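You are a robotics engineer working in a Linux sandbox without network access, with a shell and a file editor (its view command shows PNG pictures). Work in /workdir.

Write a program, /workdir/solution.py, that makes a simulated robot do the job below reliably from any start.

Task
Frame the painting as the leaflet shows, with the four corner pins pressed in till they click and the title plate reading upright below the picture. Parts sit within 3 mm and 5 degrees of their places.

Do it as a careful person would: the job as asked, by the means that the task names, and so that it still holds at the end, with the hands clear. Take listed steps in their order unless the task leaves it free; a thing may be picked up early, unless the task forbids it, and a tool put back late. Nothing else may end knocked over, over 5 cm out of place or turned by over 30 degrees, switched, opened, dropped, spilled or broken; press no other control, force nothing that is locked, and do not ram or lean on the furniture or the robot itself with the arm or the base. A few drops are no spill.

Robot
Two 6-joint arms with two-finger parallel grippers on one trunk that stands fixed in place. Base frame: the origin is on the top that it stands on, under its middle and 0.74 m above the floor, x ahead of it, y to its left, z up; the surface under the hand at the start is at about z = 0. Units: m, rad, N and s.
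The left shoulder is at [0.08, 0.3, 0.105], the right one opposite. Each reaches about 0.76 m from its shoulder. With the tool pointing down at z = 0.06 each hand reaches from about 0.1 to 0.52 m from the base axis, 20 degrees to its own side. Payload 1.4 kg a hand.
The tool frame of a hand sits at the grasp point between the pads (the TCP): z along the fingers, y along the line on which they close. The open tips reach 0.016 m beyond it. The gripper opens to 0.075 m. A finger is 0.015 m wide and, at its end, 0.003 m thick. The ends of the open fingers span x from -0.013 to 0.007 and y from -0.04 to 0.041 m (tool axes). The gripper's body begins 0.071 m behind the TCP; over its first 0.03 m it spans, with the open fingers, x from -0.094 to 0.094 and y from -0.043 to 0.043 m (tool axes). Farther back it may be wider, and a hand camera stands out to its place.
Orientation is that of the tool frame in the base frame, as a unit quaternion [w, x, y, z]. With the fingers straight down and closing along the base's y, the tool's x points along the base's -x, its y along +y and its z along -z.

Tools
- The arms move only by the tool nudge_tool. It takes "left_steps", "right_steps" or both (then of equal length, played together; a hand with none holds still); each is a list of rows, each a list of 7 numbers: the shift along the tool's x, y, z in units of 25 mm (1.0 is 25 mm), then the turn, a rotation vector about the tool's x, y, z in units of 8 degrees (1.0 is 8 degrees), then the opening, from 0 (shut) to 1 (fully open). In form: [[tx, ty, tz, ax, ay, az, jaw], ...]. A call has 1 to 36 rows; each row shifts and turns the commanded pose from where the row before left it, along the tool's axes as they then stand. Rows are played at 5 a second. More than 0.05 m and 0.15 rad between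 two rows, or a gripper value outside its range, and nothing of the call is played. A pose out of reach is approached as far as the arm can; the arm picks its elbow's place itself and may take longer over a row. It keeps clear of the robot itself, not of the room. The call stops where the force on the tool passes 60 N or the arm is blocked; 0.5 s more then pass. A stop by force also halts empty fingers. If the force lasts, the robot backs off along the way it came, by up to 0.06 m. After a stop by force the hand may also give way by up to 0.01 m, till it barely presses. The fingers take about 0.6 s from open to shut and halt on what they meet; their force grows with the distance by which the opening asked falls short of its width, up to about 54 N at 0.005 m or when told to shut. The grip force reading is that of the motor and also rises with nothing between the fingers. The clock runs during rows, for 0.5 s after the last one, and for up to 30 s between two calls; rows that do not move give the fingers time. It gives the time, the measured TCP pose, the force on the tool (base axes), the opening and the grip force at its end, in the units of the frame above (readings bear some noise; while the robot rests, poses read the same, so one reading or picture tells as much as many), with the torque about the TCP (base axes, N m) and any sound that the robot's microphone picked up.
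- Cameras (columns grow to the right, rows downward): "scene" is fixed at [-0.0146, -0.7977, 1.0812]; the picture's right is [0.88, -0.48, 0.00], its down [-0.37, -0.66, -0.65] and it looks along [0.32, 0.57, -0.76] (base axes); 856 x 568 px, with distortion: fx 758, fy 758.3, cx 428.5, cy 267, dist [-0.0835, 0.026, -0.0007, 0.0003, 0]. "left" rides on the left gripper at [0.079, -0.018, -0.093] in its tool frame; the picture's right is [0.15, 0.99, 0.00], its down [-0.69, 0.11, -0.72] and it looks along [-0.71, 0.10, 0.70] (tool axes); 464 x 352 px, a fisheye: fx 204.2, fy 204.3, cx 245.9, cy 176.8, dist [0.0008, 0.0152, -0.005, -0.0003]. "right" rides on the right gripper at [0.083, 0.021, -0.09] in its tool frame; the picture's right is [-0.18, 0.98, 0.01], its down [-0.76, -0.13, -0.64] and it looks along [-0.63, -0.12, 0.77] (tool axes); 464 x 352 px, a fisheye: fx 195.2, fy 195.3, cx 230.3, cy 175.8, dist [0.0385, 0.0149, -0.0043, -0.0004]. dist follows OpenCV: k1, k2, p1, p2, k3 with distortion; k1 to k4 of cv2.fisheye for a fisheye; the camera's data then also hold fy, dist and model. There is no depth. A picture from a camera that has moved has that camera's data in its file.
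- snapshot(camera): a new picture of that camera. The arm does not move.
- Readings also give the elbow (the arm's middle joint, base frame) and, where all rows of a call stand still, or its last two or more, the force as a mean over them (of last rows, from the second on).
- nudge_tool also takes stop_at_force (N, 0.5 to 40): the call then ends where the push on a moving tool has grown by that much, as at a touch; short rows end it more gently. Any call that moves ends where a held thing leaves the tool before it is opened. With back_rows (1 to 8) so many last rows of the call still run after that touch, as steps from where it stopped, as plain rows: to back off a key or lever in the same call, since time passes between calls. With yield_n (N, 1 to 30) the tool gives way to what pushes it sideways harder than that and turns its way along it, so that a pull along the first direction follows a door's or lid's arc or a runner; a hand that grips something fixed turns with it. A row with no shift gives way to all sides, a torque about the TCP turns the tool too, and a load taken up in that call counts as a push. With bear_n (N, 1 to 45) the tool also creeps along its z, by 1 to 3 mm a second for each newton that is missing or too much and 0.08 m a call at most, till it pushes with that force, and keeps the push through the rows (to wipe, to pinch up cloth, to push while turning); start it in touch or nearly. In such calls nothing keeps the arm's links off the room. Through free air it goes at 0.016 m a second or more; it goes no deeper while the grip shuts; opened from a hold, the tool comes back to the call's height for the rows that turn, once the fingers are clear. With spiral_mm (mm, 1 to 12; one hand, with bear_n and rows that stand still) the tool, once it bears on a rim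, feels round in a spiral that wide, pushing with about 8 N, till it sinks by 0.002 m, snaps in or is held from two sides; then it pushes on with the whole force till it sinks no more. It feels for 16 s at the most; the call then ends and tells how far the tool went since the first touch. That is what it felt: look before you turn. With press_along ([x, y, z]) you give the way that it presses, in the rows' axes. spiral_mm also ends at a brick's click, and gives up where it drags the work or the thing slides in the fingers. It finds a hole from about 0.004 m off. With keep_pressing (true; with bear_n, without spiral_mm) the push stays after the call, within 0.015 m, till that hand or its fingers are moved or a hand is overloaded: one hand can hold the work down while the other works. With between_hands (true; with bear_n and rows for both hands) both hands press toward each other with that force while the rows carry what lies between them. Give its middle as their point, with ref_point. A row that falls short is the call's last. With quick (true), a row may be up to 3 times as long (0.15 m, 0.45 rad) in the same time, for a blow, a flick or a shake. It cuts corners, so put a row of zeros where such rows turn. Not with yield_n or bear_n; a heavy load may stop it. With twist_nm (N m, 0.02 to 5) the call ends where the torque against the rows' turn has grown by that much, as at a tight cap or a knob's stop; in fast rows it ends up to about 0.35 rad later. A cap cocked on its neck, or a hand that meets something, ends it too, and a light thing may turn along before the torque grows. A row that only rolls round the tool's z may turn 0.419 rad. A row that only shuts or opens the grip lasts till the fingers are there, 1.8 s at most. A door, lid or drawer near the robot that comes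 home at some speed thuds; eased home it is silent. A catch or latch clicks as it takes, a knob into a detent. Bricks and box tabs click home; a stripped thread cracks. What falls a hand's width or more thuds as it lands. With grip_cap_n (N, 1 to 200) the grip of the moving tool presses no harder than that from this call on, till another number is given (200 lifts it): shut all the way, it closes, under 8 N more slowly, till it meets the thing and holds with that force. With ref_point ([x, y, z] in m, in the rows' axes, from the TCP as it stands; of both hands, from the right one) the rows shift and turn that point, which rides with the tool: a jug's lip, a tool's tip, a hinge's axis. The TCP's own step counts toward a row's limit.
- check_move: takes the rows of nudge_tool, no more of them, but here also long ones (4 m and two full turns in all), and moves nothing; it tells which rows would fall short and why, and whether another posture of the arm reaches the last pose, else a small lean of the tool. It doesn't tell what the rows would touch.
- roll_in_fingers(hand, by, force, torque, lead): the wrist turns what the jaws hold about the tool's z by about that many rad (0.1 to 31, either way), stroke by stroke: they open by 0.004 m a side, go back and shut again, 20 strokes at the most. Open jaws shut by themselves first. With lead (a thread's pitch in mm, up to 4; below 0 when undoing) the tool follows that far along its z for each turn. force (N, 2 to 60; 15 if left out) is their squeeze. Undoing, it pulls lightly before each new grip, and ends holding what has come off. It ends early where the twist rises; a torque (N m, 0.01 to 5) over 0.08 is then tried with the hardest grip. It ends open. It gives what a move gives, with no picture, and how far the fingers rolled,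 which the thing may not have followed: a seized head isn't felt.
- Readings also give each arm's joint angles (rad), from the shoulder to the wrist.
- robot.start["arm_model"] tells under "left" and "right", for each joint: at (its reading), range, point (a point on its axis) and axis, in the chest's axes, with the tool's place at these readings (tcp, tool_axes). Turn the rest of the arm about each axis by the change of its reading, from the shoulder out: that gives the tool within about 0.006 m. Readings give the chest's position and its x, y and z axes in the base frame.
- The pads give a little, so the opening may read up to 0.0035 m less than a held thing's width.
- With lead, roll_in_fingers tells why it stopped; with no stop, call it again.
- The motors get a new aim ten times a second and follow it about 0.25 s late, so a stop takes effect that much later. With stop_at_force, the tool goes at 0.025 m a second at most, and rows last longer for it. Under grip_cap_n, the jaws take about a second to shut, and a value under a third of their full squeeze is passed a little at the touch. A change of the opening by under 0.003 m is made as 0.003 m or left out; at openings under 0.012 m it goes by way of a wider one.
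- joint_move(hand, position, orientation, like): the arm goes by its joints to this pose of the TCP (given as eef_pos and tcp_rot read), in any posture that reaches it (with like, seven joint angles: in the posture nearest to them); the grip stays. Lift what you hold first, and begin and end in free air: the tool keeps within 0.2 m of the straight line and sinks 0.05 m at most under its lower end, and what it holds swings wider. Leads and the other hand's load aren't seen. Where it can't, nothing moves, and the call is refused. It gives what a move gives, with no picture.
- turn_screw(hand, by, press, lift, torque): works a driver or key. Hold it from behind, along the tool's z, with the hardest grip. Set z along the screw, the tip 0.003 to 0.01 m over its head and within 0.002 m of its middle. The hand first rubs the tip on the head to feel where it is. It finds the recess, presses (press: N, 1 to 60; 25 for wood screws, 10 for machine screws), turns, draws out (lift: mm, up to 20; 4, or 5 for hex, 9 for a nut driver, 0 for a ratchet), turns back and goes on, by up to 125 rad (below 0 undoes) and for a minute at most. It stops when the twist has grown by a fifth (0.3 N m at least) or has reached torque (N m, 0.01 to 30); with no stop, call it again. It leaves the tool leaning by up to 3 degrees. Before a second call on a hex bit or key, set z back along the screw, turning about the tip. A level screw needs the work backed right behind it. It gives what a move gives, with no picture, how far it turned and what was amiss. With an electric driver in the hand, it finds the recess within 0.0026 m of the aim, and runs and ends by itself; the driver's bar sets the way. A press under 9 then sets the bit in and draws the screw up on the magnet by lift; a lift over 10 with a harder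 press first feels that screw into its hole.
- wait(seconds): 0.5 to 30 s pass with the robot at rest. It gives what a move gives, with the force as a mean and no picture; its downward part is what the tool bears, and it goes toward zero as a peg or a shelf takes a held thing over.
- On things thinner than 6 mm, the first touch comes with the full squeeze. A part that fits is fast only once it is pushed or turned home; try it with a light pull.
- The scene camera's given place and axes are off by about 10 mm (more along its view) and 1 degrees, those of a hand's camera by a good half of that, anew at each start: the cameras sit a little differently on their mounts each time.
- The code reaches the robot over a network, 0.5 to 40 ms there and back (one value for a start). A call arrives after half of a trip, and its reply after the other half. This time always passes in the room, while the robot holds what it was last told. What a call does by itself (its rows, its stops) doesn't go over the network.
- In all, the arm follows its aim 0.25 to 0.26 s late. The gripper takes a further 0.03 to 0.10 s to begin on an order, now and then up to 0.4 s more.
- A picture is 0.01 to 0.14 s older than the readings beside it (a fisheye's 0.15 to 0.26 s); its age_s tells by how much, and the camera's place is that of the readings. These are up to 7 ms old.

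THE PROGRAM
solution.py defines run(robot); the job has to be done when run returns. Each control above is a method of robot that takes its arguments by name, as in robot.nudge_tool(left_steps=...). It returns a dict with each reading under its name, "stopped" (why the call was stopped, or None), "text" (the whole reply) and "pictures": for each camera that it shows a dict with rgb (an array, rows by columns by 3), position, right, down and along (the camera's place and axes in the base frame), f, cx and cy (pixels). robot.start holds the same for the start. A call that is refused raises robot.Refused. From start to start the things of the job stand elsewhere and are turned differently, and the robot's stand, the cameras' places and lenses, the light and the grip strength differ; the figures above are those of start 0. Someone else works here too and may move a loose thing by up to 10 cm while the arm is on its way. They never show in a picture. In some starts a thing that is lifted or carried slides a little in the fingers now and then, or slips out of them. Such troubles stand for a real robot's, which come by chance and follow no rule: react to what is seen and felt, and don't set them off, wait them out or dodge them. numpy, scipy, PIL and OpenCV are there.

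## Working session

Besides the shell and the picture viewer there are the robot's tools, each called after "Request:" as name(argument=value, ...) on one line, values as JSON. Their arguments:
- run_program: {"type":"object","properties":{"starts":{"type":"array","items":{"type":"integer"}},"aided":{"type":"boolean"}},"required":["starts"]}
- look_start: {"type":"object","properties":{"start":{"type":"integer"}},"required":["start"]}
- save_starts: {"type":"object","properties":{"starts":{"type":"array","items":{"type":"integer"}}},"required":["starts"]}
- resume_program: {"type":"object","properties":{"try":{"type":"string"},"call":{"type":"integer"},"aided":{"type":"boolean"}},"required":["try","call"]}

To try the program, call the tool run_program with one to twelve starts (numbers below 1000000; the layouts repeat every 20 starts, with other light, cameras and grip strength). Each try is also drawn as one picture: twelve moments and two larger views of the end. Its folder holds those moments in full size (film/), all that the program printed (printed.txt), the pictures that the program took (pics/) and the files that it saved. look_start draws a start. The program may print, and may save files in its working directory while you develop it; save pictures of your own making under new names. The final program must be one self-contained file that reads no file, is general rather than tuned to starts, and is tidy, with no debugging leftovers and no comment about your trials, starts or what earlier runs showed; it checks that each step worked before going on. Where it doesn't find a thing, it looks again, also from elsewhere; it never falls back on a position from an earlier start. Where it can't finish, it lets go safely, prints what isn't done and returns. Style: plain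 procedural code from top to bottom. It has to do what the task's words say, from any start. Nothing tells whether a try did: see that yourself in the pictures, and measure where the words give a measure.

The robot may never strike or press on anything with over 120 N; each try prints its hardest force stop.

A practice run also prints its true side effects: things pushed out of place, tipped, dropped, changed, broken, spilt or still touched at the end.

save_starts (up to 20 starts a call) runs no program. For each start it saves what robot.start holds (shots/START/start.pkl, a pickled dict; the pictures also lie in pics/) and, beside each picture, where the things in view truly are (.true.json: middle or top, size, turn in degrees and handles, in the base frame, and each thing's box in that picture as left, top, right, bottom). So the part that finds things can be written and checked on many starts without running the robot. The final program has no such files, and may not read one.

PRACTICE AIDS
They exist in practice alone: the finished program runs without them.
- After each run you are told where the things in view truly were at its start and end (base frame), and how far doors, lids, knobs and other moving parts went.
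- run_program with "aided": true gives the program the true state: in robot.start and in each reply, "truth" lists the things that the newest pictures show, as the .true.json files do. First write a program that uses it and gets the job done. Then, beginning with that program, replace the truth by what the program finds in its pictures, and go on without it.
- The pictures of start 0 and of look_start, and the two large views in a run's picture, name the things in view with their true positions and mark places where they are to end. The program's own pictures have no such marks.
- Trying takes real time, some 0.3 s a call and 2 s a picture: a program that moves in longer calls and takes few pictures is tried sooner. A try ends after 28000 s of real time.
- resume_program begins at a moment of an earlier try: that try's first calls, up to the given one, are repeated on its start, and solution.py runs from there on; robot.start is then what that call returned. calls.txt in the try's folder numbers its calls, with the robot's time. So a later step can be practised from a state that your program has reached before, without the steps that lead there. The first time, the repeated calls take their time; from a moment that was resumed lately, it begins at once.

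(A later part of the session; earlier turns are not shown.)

```bash
cd /workdir && cat src/00_head.py src/10_geometry.py src/70_grasps.py
```

```text
"""Frame the painting: long rails, short rails, four corner pins, then the title plate."""
import math
from functools import lru_cache
from itertools import product
from types import SimpleNamespace

import cv2
import numpy as np
from scipy.spatial.distance import cdist
from scipy.spatial.transform import Rotation

DEG = np.pi / 180
UP = np.array([0.0, 0.0, 1.0])
DOWN = np.diag([-1.0, 1.0, -1.0, 1.0])
FULL_OPENING = 0.075


# The kit's sizes at scale 1 (m); the scale is measured. Heights count from the top of the painting's mount.
KIT = [("long rail", "long", 2), ("short rail", "short", 2), ("title plate", "plate", 1), ("corner pin", "pin", 4)]
CANVAS = np.array([0.119, 0.089])
CANVAS_TOP = 0.0038
MOUNT = np.array([0.142, 0.112])
CORNER = np.array([0.132, 0.102])
BOARD = np.array([0.438, 0.164])
BOARD_TOP, TABLE_TOP = -0.009, -0.013
HOLE_RADIUS = 0.0035
SIGNS = [(-1, -1), (1, -1), (1, 1), (-1, 1)]
RAIL_HALF, RAIL_HEIGHT, NOTCH_HALF, OVERHANG, INLAY = 0.012, 0.018, 0.0125, 0.028, 0.0086
HEAD = [(0.0081, 0.0), (0.0081, 0.0098), (0.0063, 0.0129)]
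SHAFT = [(0.0026, 0.0), (0.0026, -0.0212), (0.0015, -0.0224)]
PLATE, TITLE = np.array([0.035, 0.008, 0.008]), "FAR TREES"
PEG, PEG_PLACE, PEG_HOLE = [(0.0022, 0.0), (0.0022, -0.008), (0.0015, -0.009)], 0.024, 0.0027
FIXTURES = [((-0.142, -0.112, -0.02), (0.142, 0.112, 0.0)), ((-0.119, -0.089, -0.02), (0.119, 0.089, CANVAS_TOP)),
            ((-0.424, -0.012, -0.02), (-0.35, 0.012, 0.005)), ((0.3585, -0.115, -0.02), (0.3875, 0.115, 0.02))]
HOLDER_HOLES = np.array([(0.373, y, 0.0195) for y in (-0.09, -0.03, 0.03, 0.09)])
# A finger's sections: distance behind the tip, near and far edge along the hand's x, thickness.
FINGERTIP_AS_SEEN = [(0.001, 0.0062, -0.0047, 0.0026), (0.031, 0.007, -0.029, 0.0076)]
FINGER_SECTIONS = [(0.0, 0.005, -0.005, 0.003), (0.003, 0.007, -0.008, 0.003), (0.008, 0.007, -0.012, 0.005),
                   (0.014, 0.007, -0.017, 0.006), (0.022, 0.007, -0.023, 0.008), (0.034, 0.007, -0.033, 0.012),
                   (0.05, 0.007, -0.05, 0.019), (0.07, 0.007, -0.085, 0.025), (0.085, 0.007, -0.093, 0.025)]
# Half widths and tops of the foot, neck and pole of the robot's mast, and how far back the arms may go.
MAST, REAR = [(0.056, 0.06), (0.045, 0.125), (0.03, 0.9)], -0.11


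# ---------------------------------------------------------------- poses and cameras

def rot(vector):
    return cv2.Rodrigues(np.asarray(vector, float))[0]


def rotvec(matrix):
    return Rotation.from_matrix(matrix[:3, :3]).as_rotvec()


def frame(place=(0, 0, 0), axes=None):
    pose = np.eye(4)
    pose[:3, 3] = place
    if axes is not None:
        pose[:3, :3] = axes
    return pose


def turn(x=0.0, y=0.0, z=0.0):
    return frame(axes=rot([x, y, z]))


def flat(x, y, z, yaw):
    return frame((x, y, z), rot([0, 0, yaw]))


def inv(pose):
    return frame(-pose[:3, :3].T @ pose[:3, 3], pose[:3, :3].T)


def put(pose, points):
    return np.asarray(points, float) @ pose[:3, :3].T + pose[:3, 3]


def nudged(pose, change):
    """The pose after a shift and a turn in its own axes."""
    return pose @ frame(change[:3], rot(change[3:6]))


def raised(pose, height):
    return frame((0, 0, height)) @ pose


def heading(pose):
    return np.arctan2(pose[1, 0], pose[0, 0])


def wrapped(angle, period=2 * np.pi):
    return (angle + period / 2) % period - period / 2


def norm(vectors):
    return np.linalg.norm(vectors, axis=-1)


def unit(vectors):
    return vectors / (norm(vectors)[..., None] + 1e-12)


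def within(points, half):
    return (np.abs(points[..., :2]) < half).all(-1)


def stated_pose(picture):
    """The camera's pose as the robot states it."""
    u, _, v = np.linalg.svd(np.array([picture["right"], picture["down"], picture["along"]]).T)
    return frame(picture["position"], u @ v)


def project(picture, points):
    """Pixels of points given in the camera's frame."""
    x, y, z = points[..., 0], points[..., 1], points[..., 2]
    k = picture["dist"]
    if picture["model"] == "fisheye":
        radius = np.hypot(x, y) + 1e-12
        angle = np.arctan2(radius, z)
        a = np.minimum(angle * angle, 2.5)
        gain = angle * (1 + a * (k[0] + a * (k[1] + a * (k[2] + a * k[3])))) / radius
        u, v = x * gain, y * gain
    else:
        x, y = x / np.maximum(z, 1e-3), y / np.maximum(z, 1e-3)
        a = np.minimum(x * x + y * y, 1.5)
        gain = 1 + a * (k[0] + a * (k[1] + a * k[4]))
        u = x * gain + 2 * k[2] * x * y + k[3] * (a + 2 * x * x)
        v = y * gain + k[2] * (a + 2 * y * y) + 2 * k[3] * x * y
    return np.stack([picture["cx"] + picture["f"] * u, picture["cy"] + picture["fy"] * v], -1)


def rays(picture, pixels):
    """Unit directions of pixels in the camera's frame."""
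    pixels = np.asarray(pixels, float)
    lens = np.array([[picture["f"], 0, picture["cx"]], [0, picture["fy"], picture["cy"]], [0, 0, 1]])
    undistort = cv2.fisheye.undistortPoints if picture["model"] == "fisheye" else cv2.undistortPoints
    plain = undistort(pixels.reshape(-1, 1, 2), lens, np.asarray(picture["dist"], float)).reshape(-1, 2)
    return unit(np.c_[plain, np.ones(len(plain))]).reshape(pixels.shape[:-1] + (3,))


# ---------------------------------------------------------------- arm kinematics
# Joints here are: swing, shoulder, elbow, wrist pitch, wrist side tilt and roll.

USED_JOINTS = [0, 1, 3, 4, 5, 6]


def make_arm(start, name):
    """Link lengths and joint ranges of one arm, from the robot's own model."""
    model = start["arm_model"][name]
    point = np.array(model["point"])[USED_JOINTS] + start["chest position"]
    axis = np.array(model["axis"])[USED_JOINTS]
    tool = frame(np.add(model["tcp"], start["chest position"]), np.array(model["tool_axes"]).T)
    wrist = point[4] + axis[4] * ((point[5] - point[4]) @ axis[4])
    ahead = np.cross(axis[1], UP)
    hand_ahead = axis[4] * np.sign(axis[4] @ ahead)
    hand_up = np.cross(hand_ahead, axis[1])
    arm = SimpleNamespace(
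        name=name, side=np.sign(point[0][1]), base=np.r_[point[0][:2], point[1][2]],
        shoulder=(point[1] - point[0]) @ ahead, upper=norm(point[2] - point[1]), fore=norm(point[3] - point[2]),
        drop=np.array([(wrist - point[3]) @ hand_ahead, 0, (wrist - point[3]) @ hand_up]),
        wrist=put(inv(tool), wrist), offset=np.zeros(6), stand=frame(), tip=frame((0, 0, 0.0155)), mount=None, tips_seen=None,
        aim=read_pose(start, name), jaw=start[name + "_opening"], held=None, cast=np.ones(3), snags=[])
    arm.sense = np.sign([axis[0][2], 1, axis[2] @ axis[1], axis[3] @ axis[1], axis[4] @ hand_ahead, -axis[5] @ tool[:3, 2]])
    arm.zero = joints_of(arm, tool) - arm.sense * np.array(model["at"])[USED_JOINTS]
    arm.low, arm.high = arm.zero + np.sort(arm.sense * np.array(model["range"])[USED_JOINTS].T, axis=0)
    return arm


def read_pose(reply, name):
    w, x, y, z = reply[name + "_tcp_rot"]
    return frame(reply[name + "_eef_pos"], Rotation.from_quat([x, y, z, w]).as_matrix())


def joints_of(arm, tool):
    """Joint angles for a pose of the TCP; the elbow is straight where the pose is too far off."""
    x, y, z = put(tool, arm.wrist) - arm.base
    swing = math.atan2(y, x)
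    axes = rot([0, 0, -swing]) @ tool[:3, :3] @ DOWN[:3, :3]
    pitch = math.atan2(axes[0, 2], axes[2, 2])
    side = -math.asin(min(1.0, max(-1.0, axes[1, 2])))
    roll = math.atan2(axes[1, 0], axes[1, 1])
    out, _, up = np.array([math.hypot(x, y) - arm.shoulder, 0, z]) - rot([0, pitch, 0]) @ arm.drop
    bend = (out ** 2 + up ** 2 - arm.upper ** 2 - arm.fore ** 2) / (2 * arm.upper * arm.fore)
    elbow = math.acos(min(1.0, max(-1.0, bend)))
    shoulder = math.atan2(out, up) - math.atan2(arm.fore * math.sin(elbow), arm.upper + arm.fore * math.cos(elbow))
    return np.array([swing, shoulder, elbow, pitch - shoulder - elbow, side, roll])


def links_of(arm, joints):
    """Shoulder, elbow, wrist pitch joint and wrist centre."""
    swing, shoulder, elbow, wrist = joints[:4]
    steps = [[arm.shoulder, 0, 0], [arm.upper * math.sin(shoulder), 0, arm.upper * math.cos(shoulder)],
             [arm.fore * math.sin(shoulder + elbow), 0, arm.fore * math.cos(shoulder + elbow)],
             rot([0, shoulder + elbow + wrist, 0]) @ arm.drop]
    return np.cumsum(steps, axis=0) @ rot([0, 0, swing]).T + arm.base


def tool_of(arm, joints):
    axes = (rot([0, 0, joints[0]]) @ rot([0, joints[1] + joints[2] + joints[3], 0])
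            @ rot([joints[4], 0, 0]) @ rot([0, 0, joints[5]]) @ DOWN[:3, :3])
    return frame(links_of(arm, joints)[3] - axes @ arm.wrist, axes)


def hand_of(arm, joints):
    """Where the fingertips truly are when the motors read these joints."""
    return arm.stand @ tool_of(arm, joints + arm.offset) @ arm.tip


def joints_for(arm, hand):
    return joints_of(arm, inv(arm.stand) @ hand @ inv(arm.tip)) - arm.offset


def slack(arm, joints):
    """How far the nearest joint is from its end, the elbow from being stretched, or the arm from where it once got stuck (rad)."""
    return min((joints - arm.low).min(), (arm.high - joints).min(), joints[2] - 0.3, *(norm(joints - snag) - 0.2 for snag in arm.snags))


# ---------------------------------------------------------------- choosing how to hold a part

HOVER = 0.035
# The plate can be left on its pegs, on pegs and edge, on its edge, about to drop onto its edge, or on its face.
PLATE_ROLLS = np.array([0, 54, -54, 90, -90, 108, -108, 180]) * DEG


def holds_for(job, part):
    """All ways to hold a part: the arm, the hand's pose in the part's frame, the width between the pads and a cost."""
    if part.kind in job.holds:
        return job.holds[part.kind]
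    if part.is_rail:
        places = np.r_[np.arange(-0.075, 0.08, 0.025), -part.span - 0.02, part.span + 0.02]
        pinches = [(frame((x, 0, 0)) @ turn(x=roll), width, 8 * abs(x) + 3 * (abs(x) > 0.1) + roll) for x in places
                   for roll, width in ((0, 2 * RAIL_HALF), (np.pi / 2, RAIL_HEIGHT))]
    elif part.kind == "pin":
        end_to_end = frame(part.boxes.mean((0, 1)) * 2 - part.middle) @ turn(x=np.pi / 2)
        pinches = [(frame(), 2 * HEAD[0][0], 0.0), (frame(UP * 0.6 * SHAFT[-1][1] - part.middle), 2 * SHAFT[0][0], 3.0)]
        pinches += [(end_to_end @ frame((x, 0, 0)), HEAD[-1][1] - SHAFT[-1][1], 3.0 + 300 * abs(x)) for x in (0, -0.003, 0.003)]
    else:
        body = frame(UP * PLATE[2] / 2 - part.middle)
        pinches = [(body, 2 * PLATE[1], 0.0), (body @ turn(z=np.pi / 2), 2 * PLATE[0], 1.0), (body @ turn(x=np.pi / 2), PLATE[2], 1.0)]
    holds, body = job.holds.setdefault(part.kind, []), [block(frame(), *box * job.scale) for box in part.boxes[:1]]
    for arm, (pinch, width, cost), lean, flip, depth in product(job.arms, pinches, range(0, 360, 9), (0, np.pi), (0.004, 0.002, 0.0)):
        hand = frame(part.middle) @ pinch
        hand = frame(hand[:3, 3] * job.scale, hand[:3, :3]) @ turn(y=lean * DEG) @ turn(z=flip) @ DOWN @ frame(UP * depth)
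        room = gap(moved(hand, hand_shape(arm, 0)[-15:]), [block(frame(), part.points.min(0), part.points.max(0))])
        if room > 0.02 and gap(moved(hand, hand_balls(width * job.scale)), body) > -0.001:
            cost += (500 if part.kind == "pin" else 100) * (0.004 - depth) + 0.02 / room
            holds.append(SimpleNamespace(arm=arm, hand=hand, width=width * job.scale, cost=cost))
    return holds


def finger_room(arm, hand, opening, things):
    """The hand's room from obstacles, allowing for more doubt farther from the fingertips."""
    shape = hand_shape(arm, min(opening, FULL_OPENING))
    return gap(moved(hand, np.c_[shape[:, :3], shape[:, 3] - 0.04 * shape[:, 2]]), things)


def strain(job, hold, pose, things, worst=np.inf):
    """How awkward it is to use a hold on a part at this pose; infinite where it cannot be done or exceeds the worst."""
    arm, hand = hold.arm, pose @ hold.hand
    cost = hold.cost + 3 * (1 + hand[2, 2])
    if hand[2, 2] > -0.5 or abs(hand[2, 1]) > 0.6 or cost > worst:
        return np.inf
    joints, above = joints_for(arm, hand), joints_for(arm, raised(hand, HOVER))
    ease = min(slack(arm, joints), slack(arm, above))
    cost += 0.1 / max(ease, 0.01) + 5 * max(0, 0.9 - joints[2])
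    if ease < 0.07 or cost > worst:
        return np.inf
    room = min(finger_room(arm, hand, hold.width + 0.008, things), finger_room(arm, hand, hold.width, things))
    if room < 0.001 or any(elbow_room(job, arm, each, hold.width + 0.008, alone=True) < 0.004 for each in (joints, above)):
        return np.inf
    shape = hand_shape(arm, min(hold.width + 0.025, FULL_OPENING))
    room_behind = gap(moved(hand, shape[shape[:, 2] < -0.045]), things)
    return cost + 0.003 / room + 300 * max(0.0, 0.016 - room_behind) + 3 * abs(hand[2, 1])


def alike(part, pose):
    """The poses in which a part looks the same as in this one."""
    return [pose @ turn(z=angle) for angle in np.arange(0, 2 * np.pi, 2 * np.pi / dict(pin=24, plate=1).get(part.kind, 2))]


def rolled(part, pose):
    """The poses that a lying part may have once the fingers have shut on it: they square a rail, and a pin is round."""
    if part.kind == "pin" and abs(pose[2, 2]) > 0.8:
        return alike(part, pose)
    if part.kind == "pin":
        return [pose @ turn(z=math.atan2(pose[2, 1], pose[2, 0]) + angle * DEG) for angle in (0, -15, 15, -30, 30)]
    if part.is_rail:
        return [pose @ frame(part.middle) @ turn(x=-wrapped(math.atan2(pose[2, 1], pose[2, 2]), np.pi / 2)) @ frame(-part.middle)]
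    return [pose]


def easiest(job, holds, poses, things, worst=np.inf):
    """For each hold that can be used at one of the poses: its least strain, the hold and that pose."""
    options = []
    for hold in holds:
        best = worst, None
        for pose in poses:
            cost = strain(job, hold, pose, things, best[0])
            if cost < best[0]:
                best = cost, pose
        options += [(best[0], hold, best[1])] * (best[1] is not None)
    return sorted(options, key=lambda option: option[0])


def things_near(job, part, pose):
    return [thing for thing in clutter(job, part) + floors(job) if distance_to(thing, pose[:3, 3]) < 0.25]


def ways_to_set(job, part, holds, goals, things, worst=np.inf):
    """The holds that suit one of the goals; a rail that is set down at a slant must also be in reach once it is level."""
    options = easiest(job, holds, goals, things, worst)
    if part.is_rail:
        options = [(max(cost, strain(job, hold, rolled(part, goal)[0], [])), hold, goal) for cost, hold, goal in options]
    return [option for option in options if option[0] < worst]


def best_move(job, part, takes, goals):
    """The cheapest of the ways to take a part that also lets it be set down at one of the goals, or None."""
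    move, things = None, things_near(job, part, goals[0])
    for cost, hold, start in takes:
        for more, _, goal in ways_to_set(job, part, [hold], goals, things, move.cost - cost if move else np.inf):
            move = SimpleNamespace(cost=cost + more, hold=hold, start=start, goal=goal)
    return move


def misgivings(job, part, pose, hold, things):
    """What speaks against a hold that is in reach: it is like one that failed, or things hide the part from the last look."""
    hand = pose @ hold.hand
    eye, points = (raised(hand, HOVER) @ hold.arm.mount)[:3, 3], put(pose, part.points[::6] * job.scale)
    unseen = 0.0 if part.is_rail else hidden_by(things, eye, points + 0.001 * UP).mean()
    same_pinch = sum((failed[:3, 1] @ hand[:3, 1]) ** 4 for failed in part.missed)
    same_hold = sum(norm(rotvec(inv(failed) @ hand)) < 0.4 for failed in part.missed)
    return 25 * unseen ** 2 + 0.7 * same_pinch + same_hold ** 2


def ways_to_take(job, part, pose, holds):
    """The holds by which a lying part can be taken, tipping it a little if need be, the best first."""
    poses, things = rolled(part, pose), things_near(job, part, pose)
    ways = easiest(job, holds, poses, things)
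    if part.kind != "pin" and not (ways and ways[0][0] < 7):
        tipped = [raised(poses[0] @ frame(part.middle) @ turn(x=angle * DEG) @ frame(-part.middle), 0.00015 * abs(angle))
                  for angle in (-12, 12, -24, 24)]
        ways += easiest(job, [hold for hold in holds if abs(hold.hand[0, 1]) < 0.5], tipped, things)
    ways = [(cost + misgivings(job, part, start, hold, things), hold, start) for cost, hold, start in ways]
    return sorted(ways, key=lambda way: way[0])


def resting_places(job, part):
    """Poses, drawn at random, in which the part could lie well clear of everything; a pin with its head toward what would stop it."""
    site = block(job.painting, *np.outer((-1, 1), np.r_[MOUNT + 0.01, 0.05]))
    balls, things = part_balls(job, part), clutter(job, part) + furniture(job) + [site]
    for x, y, yaw in job.dice.uniform([-0.4, -0.3, -np.pi], [0.55, 0.14, np.pi], (20000, 3)):
        level = flat(x, y, 0, yaw)
        ends = put(level, grid((np.abs(balls[:, :3]).max(), 0), 0.005)[0])
        even = within(ends, BOARD * job.scale - 0.02).mean() > 0.8 or not within(ends, BOARD * job.scale + 0.015).any()
        if even and (part.kind != "pin" or free_run(job, job.board @ level @ turn(y=np.pi / 2), fixtures(job)) < 0.15):
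            pose = lying(job, part, job.board @ level, job.dice.choice(PLATE_ROLLS) * (part.kind == "plate"))
            if gap(moved(pose, balls), things) > 0.025 and put(job.board, ends)[:, 0].min() > 0.14:
                yield pose


def unrest(job, part, pose, for_long):
    """What speaks against leaving a part so.

    A plate on its pegs may topple. A pin is best stopped soon, by the board's edge, and may roll along what it meets at a slant.
    """
    cramped = 3 * any(norm((pose[:3, 3] - arm.base)[:2]) < 0.19 for arm in job.arms)
    if part.kind != "pin":
        return cramped + 4 * (part.kind == "plate" and pose[2, 2] > 0.9)
    slant = abs(np.prod(pose[:3, 2] @ job.board[:3, :2])) * (16 if for_long else 1)
    return cramped + slant + 15 * free_run(job, pose, fixtures(job)) + (8 if part.restless else 3) * on_the_board(job, pose[:3, 3])


def turning_holds(job, plate):
    """The holds by which the plate can be laid down turned, each with a rough cost of what is then left to do."""
    return [(8 + 6 * abs(roll) + hold.cost, hold, None) for roll, hold in product(PLATE_ROLLS[:-1], holds_for(job, plate))
            if (turn(x=roll) @ hold.hand)[2, 2] < -0.79 and abs((turn(x=roll) @ hold.hand)[2, 1]) < 0.1]


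def detour(job, part, takes, at_goal=None):
    """A move that lays the part down where it can be taken better, or None. at_goal lists the holds that suit its seat."""
    best, for_long = None, at_goal is None
    at_goal = at_goal or [(3 + 3 * hold.hand[2, 2], hold, None) for hold in holds_for(job, part)
                          if hold.cost < 0.6 and hold.hand[2, 2] < -0.55]
    if part.kind == "plate":
        at_goal = at_goal + turning_holds(job, part)
    for count, pose in enumerate(resting_places(job, part)):
        onward, things = 25 + 10 * abs(pose[2, 2] - 1), things_near(job, part, pose)
        for cost, hold, _ in at_goal:
            onward = min([onward] + [cost + more for more, _, _ in easiest(job, [hold], rolled(part, pose), things, onward - cost)])
        onward += unrest(job, part, pose, for_long)
        move = best_move(job, part, takes, rolled(part, pose)) if best is None or onward < best.cost else None
        if move and (best is None or 0.6 * move.cost + onward < best.cost):
            best, best.cost = move, 0.6 * move.cost + onward
        if count > (100 if best and best.cost < (10 if part.kind == "plate" else 22) else 400) or not takes:
            break
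    return best


def handiness(job, part, goals):
    """A rough cost of getting the part to one of the goals, which are given in the painting's frame."""
    takes = ways_to_take(job, part, part.pose, holds_for(job, part))
    move = best_move(job, part, takes, [job.painting @ goal for goal in goals])
    return min(move.cost if move else 99, 7 + takes[0][0] if takes else 99)


def next_move(job, part, goals, detours):
    """The move that best brings the part on toward one of the goals, or None, and whether it ends there."""
    holds = holds_for(job, part)
    takes = ways_to_take(job, part, part.pose, holds)
    direct = best_move(job, part, takes, goals)
    if not takes or direct and direct.cost < 6 + 3 * detours:
        return direct, True
    other_way = detour(job, part, takes, ways_to_set(job, part, holds, goals, things_near(job, part, goals[0])))
    if direct and (other_way is None or direct.cost < other_way.cost + 2 + 3 * detours):
        return direct, True
    return other_way, False
```

```bash
cd /workdir && cat src/72_handling.py src/80_rails.py
```

```text
# ---------------------------------------------------------------- taking and carrying

def hover(job, arm, hand, jaw=None):
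    """Go to just above a pose of the hand, with the other arm out of the way, and take a picture."""
    park(job, other(job, arm))
    travel(job, arm, joints_for(arm, raised(hand, HOVER)), jaw)
    return look(job, arm.name)


def lower(job, arm, hand, tolerance=0.0012):
    """Come down from above to a pose, correcting on the way, and ease off a touch. Returns by how much that held the hand up."""
    free = arm.force[2]
    for height in (0.02, 0.008):
        if arm.force[2] < free + 8:
            glide(job, arm, raised(hand, height), 0.006)
    steer(job, arm, np.zeros(3), hand[:3, 3], tolerance, 5)
    held_up = max(0.0, (hand_now(arm) - hand)[2, 3]) * (arm.force[2] > free + 6)
    for _ in range(5):
        if arm.force[2] > max(free, 0) + 6:
            shift(job, arm, UP * 0.00015 * arm.force[2])
    return held_up


def rise(job, arm, back=(0, 0, 0), height=HOVER):
    """Draw back from a touch, then go straight up."""
    start = frame(back) @ hand_now(arm)
    play(job, arm, [joints_for(arm, start)] * 2 + line(arm, start, raised(start, height + 0.005), 0.006))


def widest_opening(job, part, hold, hand, most):
    """How far the fingers can open round a part without touching anything else."""
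    things = clutter(job, part) + furniture(job)
    for opening in hold.width + np.arange(most, 0.008, -0.003):
        room = min(finger_room(hold.arm, raised(hand, up), opening, things) for up in (0, 0.01, 0.02))
        if room > 0.003 and finger_room(hold.arm, hand, opening, floors(job)) > 0:
            return opening
    return hold.width + 0.008


def take(job, part, move):
    """Pick a part up, after a last look at it from just above. Tells whether it is in the hand."""
    hold, arm = move.hold, move.hold.arm
    planned, due = move.start @ hold.hand, part.time
    pinch = inv(part.pose) @ planned
    if not find_again(job, part, hover(job, arm, planned, FULL_OPENING)):
        part.missed.append(planned)
        return False
    advance(part, max(due, job.time + 12))
    hand, creeping = part.pose @ pinch, part.creep.any()
    off = inv(planned) @ hand
    say("take", part.name, arm.name, "score", round(part.score, 2), mm(off), "cost", round(move.cost, 1), planned[:3, 2].round(2))  #DEBUG
    if norm(off[:3, 3]) > (0.04 if creeping else 0.009) or norm(rotvec(off)) > 0.2:
        return False
    if creeping and strain(job, hold, hand @ inv(hold.hand), clutter(job, part)) == np.inf:
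        return False
    slippery = part.kind == "pin" and not creeping and (hold.cost > 1 or abs(planned[2, 1]) > 0.15 or len(part.missed) > 0)
    set_jaw(job, arm, widest_opening(job, part, hold, hand, 0.014 if slippery else 0.026))
    if creeping:
        pause(job, arm, part.time - job.time - 10)
    deeper = 0.0015 * (len(part.missed) % 3) + 0.0025 * slippery
    held_up = max(0.0, lower(job, arm, raised(hand, -deeper)) - deeper)
    blocked = held_up > 0.007
    if creeping:
        pause(job, arm, part.time - job.time - 0.5)
    say("  down", mm(inv(hand_now(arm)) @ hand), round(arm.force[2]), round(held_up * 1000, 1), end="")  #DEBUG
    if not blocked:
        set_jaw(job, arm, 0.0)
    off = inv(hand_now(arm)) @ raised(hand, 0.6 * held_up)
    say("  opening", arm.opening, round(hold.width, 4), mm(off))  #DEBUG
    if blocked or not -0.004 < arm.opening - hold.width < 0.0015:
        part.missed.append(hand)
        set_jaw(job, arm, arm.opening if blocked else max(arm.opening, hold.width) + 0.008)
        rise(job, arm)
        return False
    arm.held, part.hold, part.seat, part.missed, part.creep = part, hold, None, [], np.zeros(3)
    part.grip = frame(off[:3, 3] * [1, 0, 1], rot(rotvec(off) * [0, 1, 0])) @ inv(hold.hand)
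    rise(job, arm)
    return True


def check_grip(job, arm, view):
    """Make sure that the part is still held, and see whether it has slid in the fingers."""
    still_held(arm)
    part, hand = arm.held, view.pose @ inv(arm.mount)
    if part.is_rail:
        pivot, leeway = hand @ frame(axes=part.grip[:3, :3]), (6, 1, 2, 0.2, 2, 0.7)
    else:
        pivot, leeway = hand, (3, 0.7, 1.5, 0.5, 3, 1)
    pose, score = locate(job, part, [view], hand @ part.grip, pivot, leeway, 10)
    if score < 0.55 and not part.is_rail:
        farther = locate(job, part, [view], hand @ part.grip, pivot, (8, 0.7, 4, 0.5, 15, 1), 25)
        pose, score = farther if farther[1] > score + 0.15 else (pose, score)
    slip = inv(hand) @ pose @ inv(part.grip)
    say("  in hand", round(score, 2), mm(slip), arm.opening)  #DEBUG
    keep("hand", job, part, view)  #DEBUG
    if score > 0.35:
        trust = 1.0 if norm(slip[:3, 3]) > 0.004 or norm(rotvec(slip)) > 2.5 * DEG else 0.55
        part.grip = frame(trust * slip[:3, 3], rot(trust * rotvec(slip))) @ part.grip


def bring(job, arm, goal):
    """Carry the held part to just above a pose given in the painting's frame."""
    for _ in range(3):
        planned = job.painting @ goal @ inv(arm.held.grip)
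        view = hover(job, arm, planned)
        follow_painting(job, view)
        check_grip(job, arm, view)
        if norm((job.painting @ goal @ inv(arm.held.grip) - planned)[:3, 3]) < 0.012:
            return view
    raise Trouble("the painting or the part in the hand keeps moving")


def let_go(job, arm, extra=0.01):
    part = arm.held
    part.pose, part.grip, arm.held = hand_now(arm) @ part.grip, None, None
    set_jaw(job, arm, arm.opening + extra)


def lay_down(job, arm, pose):
    """Lay the held part down at a free place, and see whether a pin stays there."""
    part = arm.held
    check_grip(job, arm, hover(job, arm, pose @ inv(part.grip)))
    hand = raised(pose, 0.001) @ inv(part.grip)
    lower(job, arm, hand, 0.002)
    let_go(job, arm)
    rise(job, arm)
    if part.kind == "pin":
        part.last = part.pose
        find_again(job, part, hover(job, arm, hand, FULL_OPENING), True)


def empty_hands(job):
    """Lay down whatever is held."""
    for arm in job.arms:
        part = arm.held
        if part is not None:
            rise(job, arm, height=0.02)
            hold = SimpleNamespace(arm=arm, hand=inv(part.grip), width=part.hold.width, cost=0.0)
            move = detour(job, part, [(0.0, hold, None), (1.0, part.hold, None)])
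            if move is None:
                raise Trouble(f"there is no place to lay the {part.name} down")
            lay_down(job, arm, move.goal)


def slide(job, arm, way, target):
    """Move the hand in a direction till it is level with a point, or till something holds it back by a few newtons."""
    long_strokes = (target - hand_now(arm)[:3, 3]) @ way / 0.014
    for stroke in range(6 + int(long_strokes)):
        short = (target - hand_now(arm)[:3, 3]) @ way
        if short > 0.0005 and arm.force[2] < 12:
            shift(job, arm, way * (min(short, 0.014) if stroke < long_strokes else min(0.7 * short + 0.0005, 0.0025)), 0.0015)


def poke_pose(job, spot, way):
    """The arm whose shut fingertips best push on a spot in a level direction, with its poses before and at the touch."""
    best, things = (np.inf, None, None, None), [thing for thing in clutter(job) + floors(job) if distance_to(thing, spot) < 0.2]
    for arm, yaw, lean, side in product(job.arms, range(0, 360, 15), range(-55, 56, 11), range(-30, 31, 15)):
        hand = flat(*spot, math.atan2(way[1], way[0]) + yaw * DEG) @ turn(y=lean * DEG) @ turn(x=side * DEG) @ DOWN
        balls = moved(hand, hand_balls(0))
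        ahead, height = (balls[:, :3] - spot) @ way + balls[:, 3], balls[:, 2] - spot[2]
        tip, flank = ahead[height < 0.006].max(), ahead[height < 0.016].max()
        hold = SimpleNamespace(arm=arm, hand=frame(-way * (flank + 0.008)) @ hand, width=0.0, cost=400 * (flank - tip))
        cost = strain(job, hold, frame(), things, best[0])
        if cost < best[0]:
            best = cost, arm, hold.hand, frame(-way * (tip + flank) / 2) @ hand
    return best[1:]


def poke(job, spot, way, distance):
    """Push lightly on a spot with the shut fingertips; spot and direction are in the painting's frame. Tells whether a hand could."""
    arm, start, touch = poke_pose(job, put(job.painting, spot), job.painting[:3, :3] @ way)
    if arm is None:
        return False
    start, end = inv(job.painting) @ start, put(inv(job.painting), touch[:3, 3]) + np.multiply(way, distance)
    follow_painting(job, hover(job, arm, job.painting @ start, 0.0))
    held_up = lower(job, arm, job.painting @ start)
    free = held_up < 0.004
    if free:
        shift(job, arm, UP * 0.002 * (held_up > 0))
        slide(job, arm, job.painting[:3, :3] @ way, put(job.painting, end))
    say("  poke", arm.name, start[:3, 2].round(2), start[:3, 0].round(2), ((put(inv(job.painting), hand_now(arm)[:3, 3]) - end) * 1000).round(1), arm.force)  #DEBUG
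    rise(job, arm, job.painting[:3, :3] @ way * -0.006 * free)
    return free


def draw(job, part, way, distance):
    """Move a laid rail sideways with the inside of one finger. The direction is in the painting's frame."""
    holds = [hold for hold in holds_for(job, part) if abs(hold.hand[0, 3]) < 0.08]
    for _, hold, start in ways_to_take(job, part, job.painting @ raised(part.seat, 0.003), holds)[:1]:
        hand = inv(job.painting) @ frame((part.pose - start)[:3, 3] * [1, 1, 0]) @ start @ hold.hand
        follow_painting(job, hover(job, hold.arm, job.painting @ hand, hold.width + 0.014))
        hand, way = job.painting @ hand, job.painting[:3, :3] @ way
        free = lower(job, hold.arm, hand) < 0.003
        if free:
            slide(job, hold.arm, way, hand[:3, 3] + way * (0.007 + distance))
        say("  draw", part.name, hold.arm.name, round(distance, 4), ((hand_now(hold.arm) - hand)[:3, 3] @ job.painting[:3, :3] * 1000).round(1))  #DEBUG
        rise(job, hold.arm, -0.006 * way * free)


def jostle(job, part):
    """Push a part that the fingers cannot get round toward more open ground and into easier reach."""
    balls, things = moved(part.pose, part_balls(job, part)), clutter(job, part) + furniture(job)
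    part.missed = []

    def reach(way):
        return min(norm((balls[:, :3].mean(0) + 0.025 * way - arm.base)[:2]) for arm in job.arms)

    def cost(stroke):
        return job.dice.uniform(0, 0.005) + max(reach(stroke[1]), 0.42) - min(gap(moved(frame(0.025 * stroke[1]), balls), things), 0.025)

    def toward_the_brink(way):
        return way @ job.board[:3, 0] < 0 and put(inv(job.board), balls[:, :3].mean(0) + 0.06 * way)[0] < -BOARD[0]

    ways = [rot(UP * angle * DEG)[:, 0] for angle in range(0, 360, 30)]
    ways = [way for way in ways if reach(way) < max(0.5, reach(0 * way)) and not toward_the_brink(way)]
    strokes = product(balls[::1 + len(balls) // 6], ways)
    for ball, way in sorted(strokes, key=cost):
        spot = np.r_[ball[:2], put(part.pose, part.middle)[2] - 0.003] - way * ball[3]
        track = np.c_[np.linspace(spot - 0.012 * way, spot + 0.022 * way, 9), np.full(9, 0.004)]
        if gap(track, things) > 0.002 and poke(job, put(inv(job.painting), spot), way @ job.painting[:3, :3], 0.025):
            return
    raise Trouble(f"the {part.name} lies where no hand can get at it")


def handiest(job, parts, goals_for):
    """The part that is easiest to bring to one of its goals. Where those found nearby are awkward, the others are looked for afar."""
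    for rounds in (1, 4):
        find_all(job, parts, rounds)
        known = [part for part in parts if part.pose is not None]
        costs = [handiness(job, part, goals_for(part)) + part.tries - 15 * part.creep.any() for part in known]
        if min(costs, default=99) < 20:
            break
    return known[np.argmin(costs)]


def fetch(job, parts, goals_for):
    """Get one of the parts into a hand, held so that it can be put at one of its goals. Returns the arm and that goal.

    goals_for(part) lists the goals in the painting's frame. Where need be, the part is laid down and taken anew.
    """
    part, detours = None, 0
    for attempt in range(10):
        if part is None or part.pose is None or attempt % 3 == 0 and not part.creep.any():
            part = handiest(job, parts, goals_for)
        part.tries += 1
        if not inspect(job, part):
            continue
        move, last = next_move(job, part, [job.painting @ goal for goal in goals_for(part)], detours)
        say("plan", part.name, put(inv(job.board), part.pose[:3, 3]).round(3), move and (round(move.cost, 1), last))  #DEBUG
        if move is None or len(part.missed) > 3:
            jostle(job, part)
        elif take(job, part, move):
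            if last:
                return move.hold.arm, inv(job.painting) @ move.goal
            lay_down(job, move.hold.arm, move.goal)
            detours += 1
    raise Trouble(f"the {parts[0].name} could not be picked up")


# ---------------------------------------------------------------- the rails

SHY, ROLL = 0.012, 22 * DEG


def seat_of(job, kind, side):
    """A rail's place in the painting's frame, on the side where x or y has the given sign."""
    return flat(0, side * CORNER[1] * job.scale, 0, 0) if kind == "long" else flat(side * CORNER[0] * job.scale, 0, 0, np.pi / 2)


def misses(job, part):
    """How far a laid rail's two holes are from their places, in the painting's frame."""
    return holes_of(job, part, inv(job.painting) @ part.pose) - holes_of(job, part, part.seat)


def see_rail(job, part):
    """Measure by its holes how a rail lies at its seat. Returns how far they are from their places."""
    guesses = holes_of(job, part, job.painting @ part.seat)
    views = views_of_painting(job, guesses, 0.16)
    keep("rail", job, part, views)  #DEBUG
    if part.kind == "long":
        part.pose, score = locate(job, part, views, job.painting @ part.seat, job.painting @ part.seat, (4, 3, 0.05, 0.05, 0.03, 1), 8)
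        found = score > 0.45
    else:
        (a, first), (b, second) = (find_hole(views, frame(guess, job.painting[:3, :3]) @ frame((0, -0.006, 0.005)),
                                             HOLE_RADIUS * job.scale, (0.01, 0.018, 0.008)) for guess in guesses)
        along = unit(b - a)
        across = unit(np.cross(UP, along))
        found = min(first, second) >= 2 and abs(norm(b - a) - 2 * part.span * job.scale) < 0.003
        if found:
            part.pose = frame((a + b) / 2, np.c_[along, across, np.cross(along, across)]) @ frame(-UP * RAIL_HEIGHT * job.scale)
    say("  see", part.name, found, (misses(job, part) * 1000).round(1).tolist()); truth(job, "")  #DEBUG
    if not found:
        raise Trouble(f"the {part.name} does not lie as it should")
    return misses(job, part)


def in_the_way(job, part):
    reach = (CORNER + OVERHANG) * job.scale + 0.012
    return gap(moved(part.pose, part_balls(job, part)), [block(job.painting, (-reach[0], -reach[1] - 0.025, -0.03), (*reach, 0.05))]) < 0


def tidy_up(job):
    """See where the loose pins now are. Lay aside those that may stray and, the uppermost first, what lies where the frame is to be."""
    pins = [part for part in job.parts if part.kind == "pin" and part.seat is None]
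    for part in sorted(pins, key=lambda part: not part.restless):
        if part.pose is not None:
            inspect(job, part)
    find_all(job, pins, 2)
    framed, awkward = all(part.done for part in job.parts if part.is_rail), set()

    def must_move(part):
        return in_the_way(job, part) and not framed or may_stray(job, part) and id(part) not in awkward

    for _ in range(16):
        loose = [part for part in job.parts if part.pose is not None and part.seat is None and must_move(part)]
        if not loose:
            return
        part = max(loose, key=lambda part: part.creep.any() + part.restless + put(part.pose, part.middle)[2])
        if inspect(job, part) and must_move(part):
            takes = ways_to_take(job, part, part.pose, holds_for(job, part))
            needed = part.restless or in_the_way(job, part)
            move = detour(job, part, [way for way in takes if needed or way[0] < 7])
            say("clear", part.name, put(inv(job.board), part.pose[:3, 3]).round(3), needed, takes and round(takes[0][0], 1), move and round(move.cost, 1))  #DEBUG
            if move and len(part.missed) < 4:
                if take(job, part, move):
                    lay_down(job, move.hold.arm, move.goal)
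            elif in_the_way(job, part):
                jostle(job, part)
            else:
                awkward.add(id(part))


def lay_long_rail(job, part, side):
    """Set a long rail down beside the raised canvas and draw it against it with the outer finger."""
    seat = seat_of(job, "long", side)
    arm, goal = fetch(job, [part], lambda part: alike(part, frame((0, side * 0.005, 0.0015)) @ seat))
    bring(job, arm, goal)
    hand, inward = job.painting @ goal @ inv(part.grip), -side * job.painting[:3, 1]
    lower(job, arm, hand)
    let_go(job, arm, 0.005)
    part.pose, part.seat = job.painting @ seat, seat
    slide(job, arm, UP, hand[:3, 3] + 0.001 * UP)
    slide(job, arm, inward, hand[:3, 3] + 0.009 * inward)
    rise(job, arm, -0.003 * inward)


def push_along(job, part, way, distance):
    """Push a laid rail lengthwise by its end. The direction is in the painting's frame."""
    ends = put(inv(job.painting) @ part.pose, np.outer((-1, 1), (part.span + OVERHANG, 0, 0)) * job.scale)
    poke(job, np.r_[ends[np.argmin(ends @ way), :2], 0.011], way, distance)


def line_up(job, part, side, lapped):
    """Check that a laid long rail lies along the canvas, and draw or push it there where it is a little off and not yet lapped."""
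    for attempt in range(7):
        x, y, _ = see_rail(job, part).T
        if abs(x[0]) > 0.016 or np.abs(y).max() > 0.008:
            break
        if abs(x[0]) > (0.006 if lapped else 0.0017 + 0.0005 * attempt):
            push_along(job, part, (-np.sign(x[0]), 0, 0), abs(x[0]) + 0.0008)
        elif (side * y).min() < -0.002:
            draw(job, part, (0, side, 0), 0.002 - (side * y).min())
        elif (side * y).max() > (0.0025 if lapped else 0.0015):
            draw(job, part, (0, -side, 0), 0.002 + (side * y).mean())
        else:
            return
    raise Trouble(f"the {part.name} does not lie along the canvas")


def lap(job, arm, goal, side):
    """Work the held short rail into the long rails' notches: its inner edge feels its way in first and sweeps them into line."""
    part, out, height_error = arm.held, side * job.painting[:3, 0], 0.0
    notches = [side * misses(job, rail)[:, 0].mean() for rail in job.parts if rail.kind == "long"]
    level = frame(axes=(turn(y=side * ROLL) @ goal)[:3, :3])

    def hand(outward, depth, roll):
        height = (RAIL_HEIGHT + RAIL_HALF * math.sin(roll)) * job.scale - depth + height_error
        place = side * (CORNER[0] * job.scale + outward), -SHY, height
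        return job.painting @ frame(place) @ turn(y=-side * roll) @ level @ inv(part.grip)

    def rep(tag): say("  ", tag, ((put(inv(job.painting) @ hand_now(arm), part.grip[:3, 3]) - (side * CORNER[0] * job.scale, 0, 0)) * 1000).round(1), round(arm.force[2]), end="")  #DEBUG
    touching = hand(max(notches) + 0.005, 0.0085, ROLL)
    lower(job, arm, raised(touching, 0.004), 0.0009)
    for _ in range(9):
        if arm.force[2] < 4.5 and (hand_now(arm) - touching)[2, 3] > -0.0045:
            shift(job, arm, UP * -0.0015)
    height_error = min((hand_now(arm) - touching)[2, 3], 0.002)
    rep("felt")  #DEBUG
    say(round(height_error * 1000, 1), end="")  #DEBUG
    swept = hand(min(notches) - 0.003, 0.005, ROLL)
    slide(job, arm, UP, swept[:3, 3])
    slide(job, arm, -out, swept[:3, 3])
    rep("swept")  #DEBUG
    ahead = frame(out * ((hand_now(arm) - swept)[:3, 3] @ out))
    glide(job, arm, ahead @ hand(min(notches) - 0.0055, 0.0075, ROLL / 2), 0.003)
    glide(job, arm, ahead @ hand(min(notches) - 0.007, 0.0085, 0), 0.003)
    rep("down")  #DEBUG
    slide(job, arm, UP, hand(0, 0.0075, 0)[:3, 3])
    slide(job, arm, out, hand(0.0025, 0.0075, 0)[:3, 3])
    rep("back")  #DEBUG


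def lay_short_rail(job, side):
    """Lap a short rail a little shy of its place, then push it along by its end till it drops flush."""
    seat = seat_of(job, "short", side)
    loose = [part for part in job.parts if part.kind == "short" and not part.done]
    dipped = frame(seat[:3, 3] + (side * 0.004, -SHY, RAIL_HEIGHT * job.scale)) @ turn(y=-side * ROLL) @ turn(z=np.pi / 2)
    arm, goal = fetch(job, loose, lambda part: alike(part, dipped))
    part = arm.held
    bring(job, arm, goal)
    lap(job, arm, goal, side)
    let_go(job, arm)
    rise(job, arm)
    part.seat = seat
    return part


def settle(job, part, side, top, bottom):
    """Coax a lapped short rail down flush: push it along, draw the top rail in under it, or draw it off the canvas's edge."""
    pokes = draws = outward = 0
    while True:
        x, y, z = see_rail(job, part).T
        if z.mean() < 0.0011 and z.max() < 0.002:
            for rail, place in ((bottom, x[0]), (top, x[1])):
                rail.pose = frame(job.painting[:3, 0] * (place - misses(job, rail)[0, 0])) @ rail.pose
            return
        if z.mean() > 0.0105 or y.mean() > 0.006 or pokes + draws > 5 or outward > 1:
            raise Trouble(f"the {part.name} does not drop into the notches")
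        if z.max() < 0.0055:
            draw(job, part, (side, 0, 0), 0.0015)
            outward += 1
        elif z[0] < 0.0055 and pokes > draws:
            draw(job, top, (0, -1, 0), 0.002 + misses(job, top)[:, 1].mean())
            draws += 1
        else:
            push_along(job, part, (0, 1, 0), 0.0017 - y.mean() + 0.0007 * pokes)
            pokes += 1


def build_frame(job, top, bottom):
    """Lay the long rails, then the short ones. Rails that were laid before are checked, and done again where they have shifted."""
    short_rails = [part for part in job.parts if part.kind == "short"]
    for part in short_rails:
        if not (part.done and top.done and bottom.done):
            part.seat, part.done = None, False
    for part, side in ((top, 1), (bottom, -1)):
        tidy_up(job)
        if not part.done:
            lay_long_rail(job, part, side)
        part.done = False
        line_up(job, part, side, any(rail.done for rail in short_rails))
        part.done = True
    for side in (1, -1):
        tidy_up(job)
        part = next((part for part in short_rails if part.done and side * part.seat[0, 3] > 0), None) or lay_short_rail(job, side)
        part.done = False
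        settle(job, part, side, top, bottom)
        part.done = True
```

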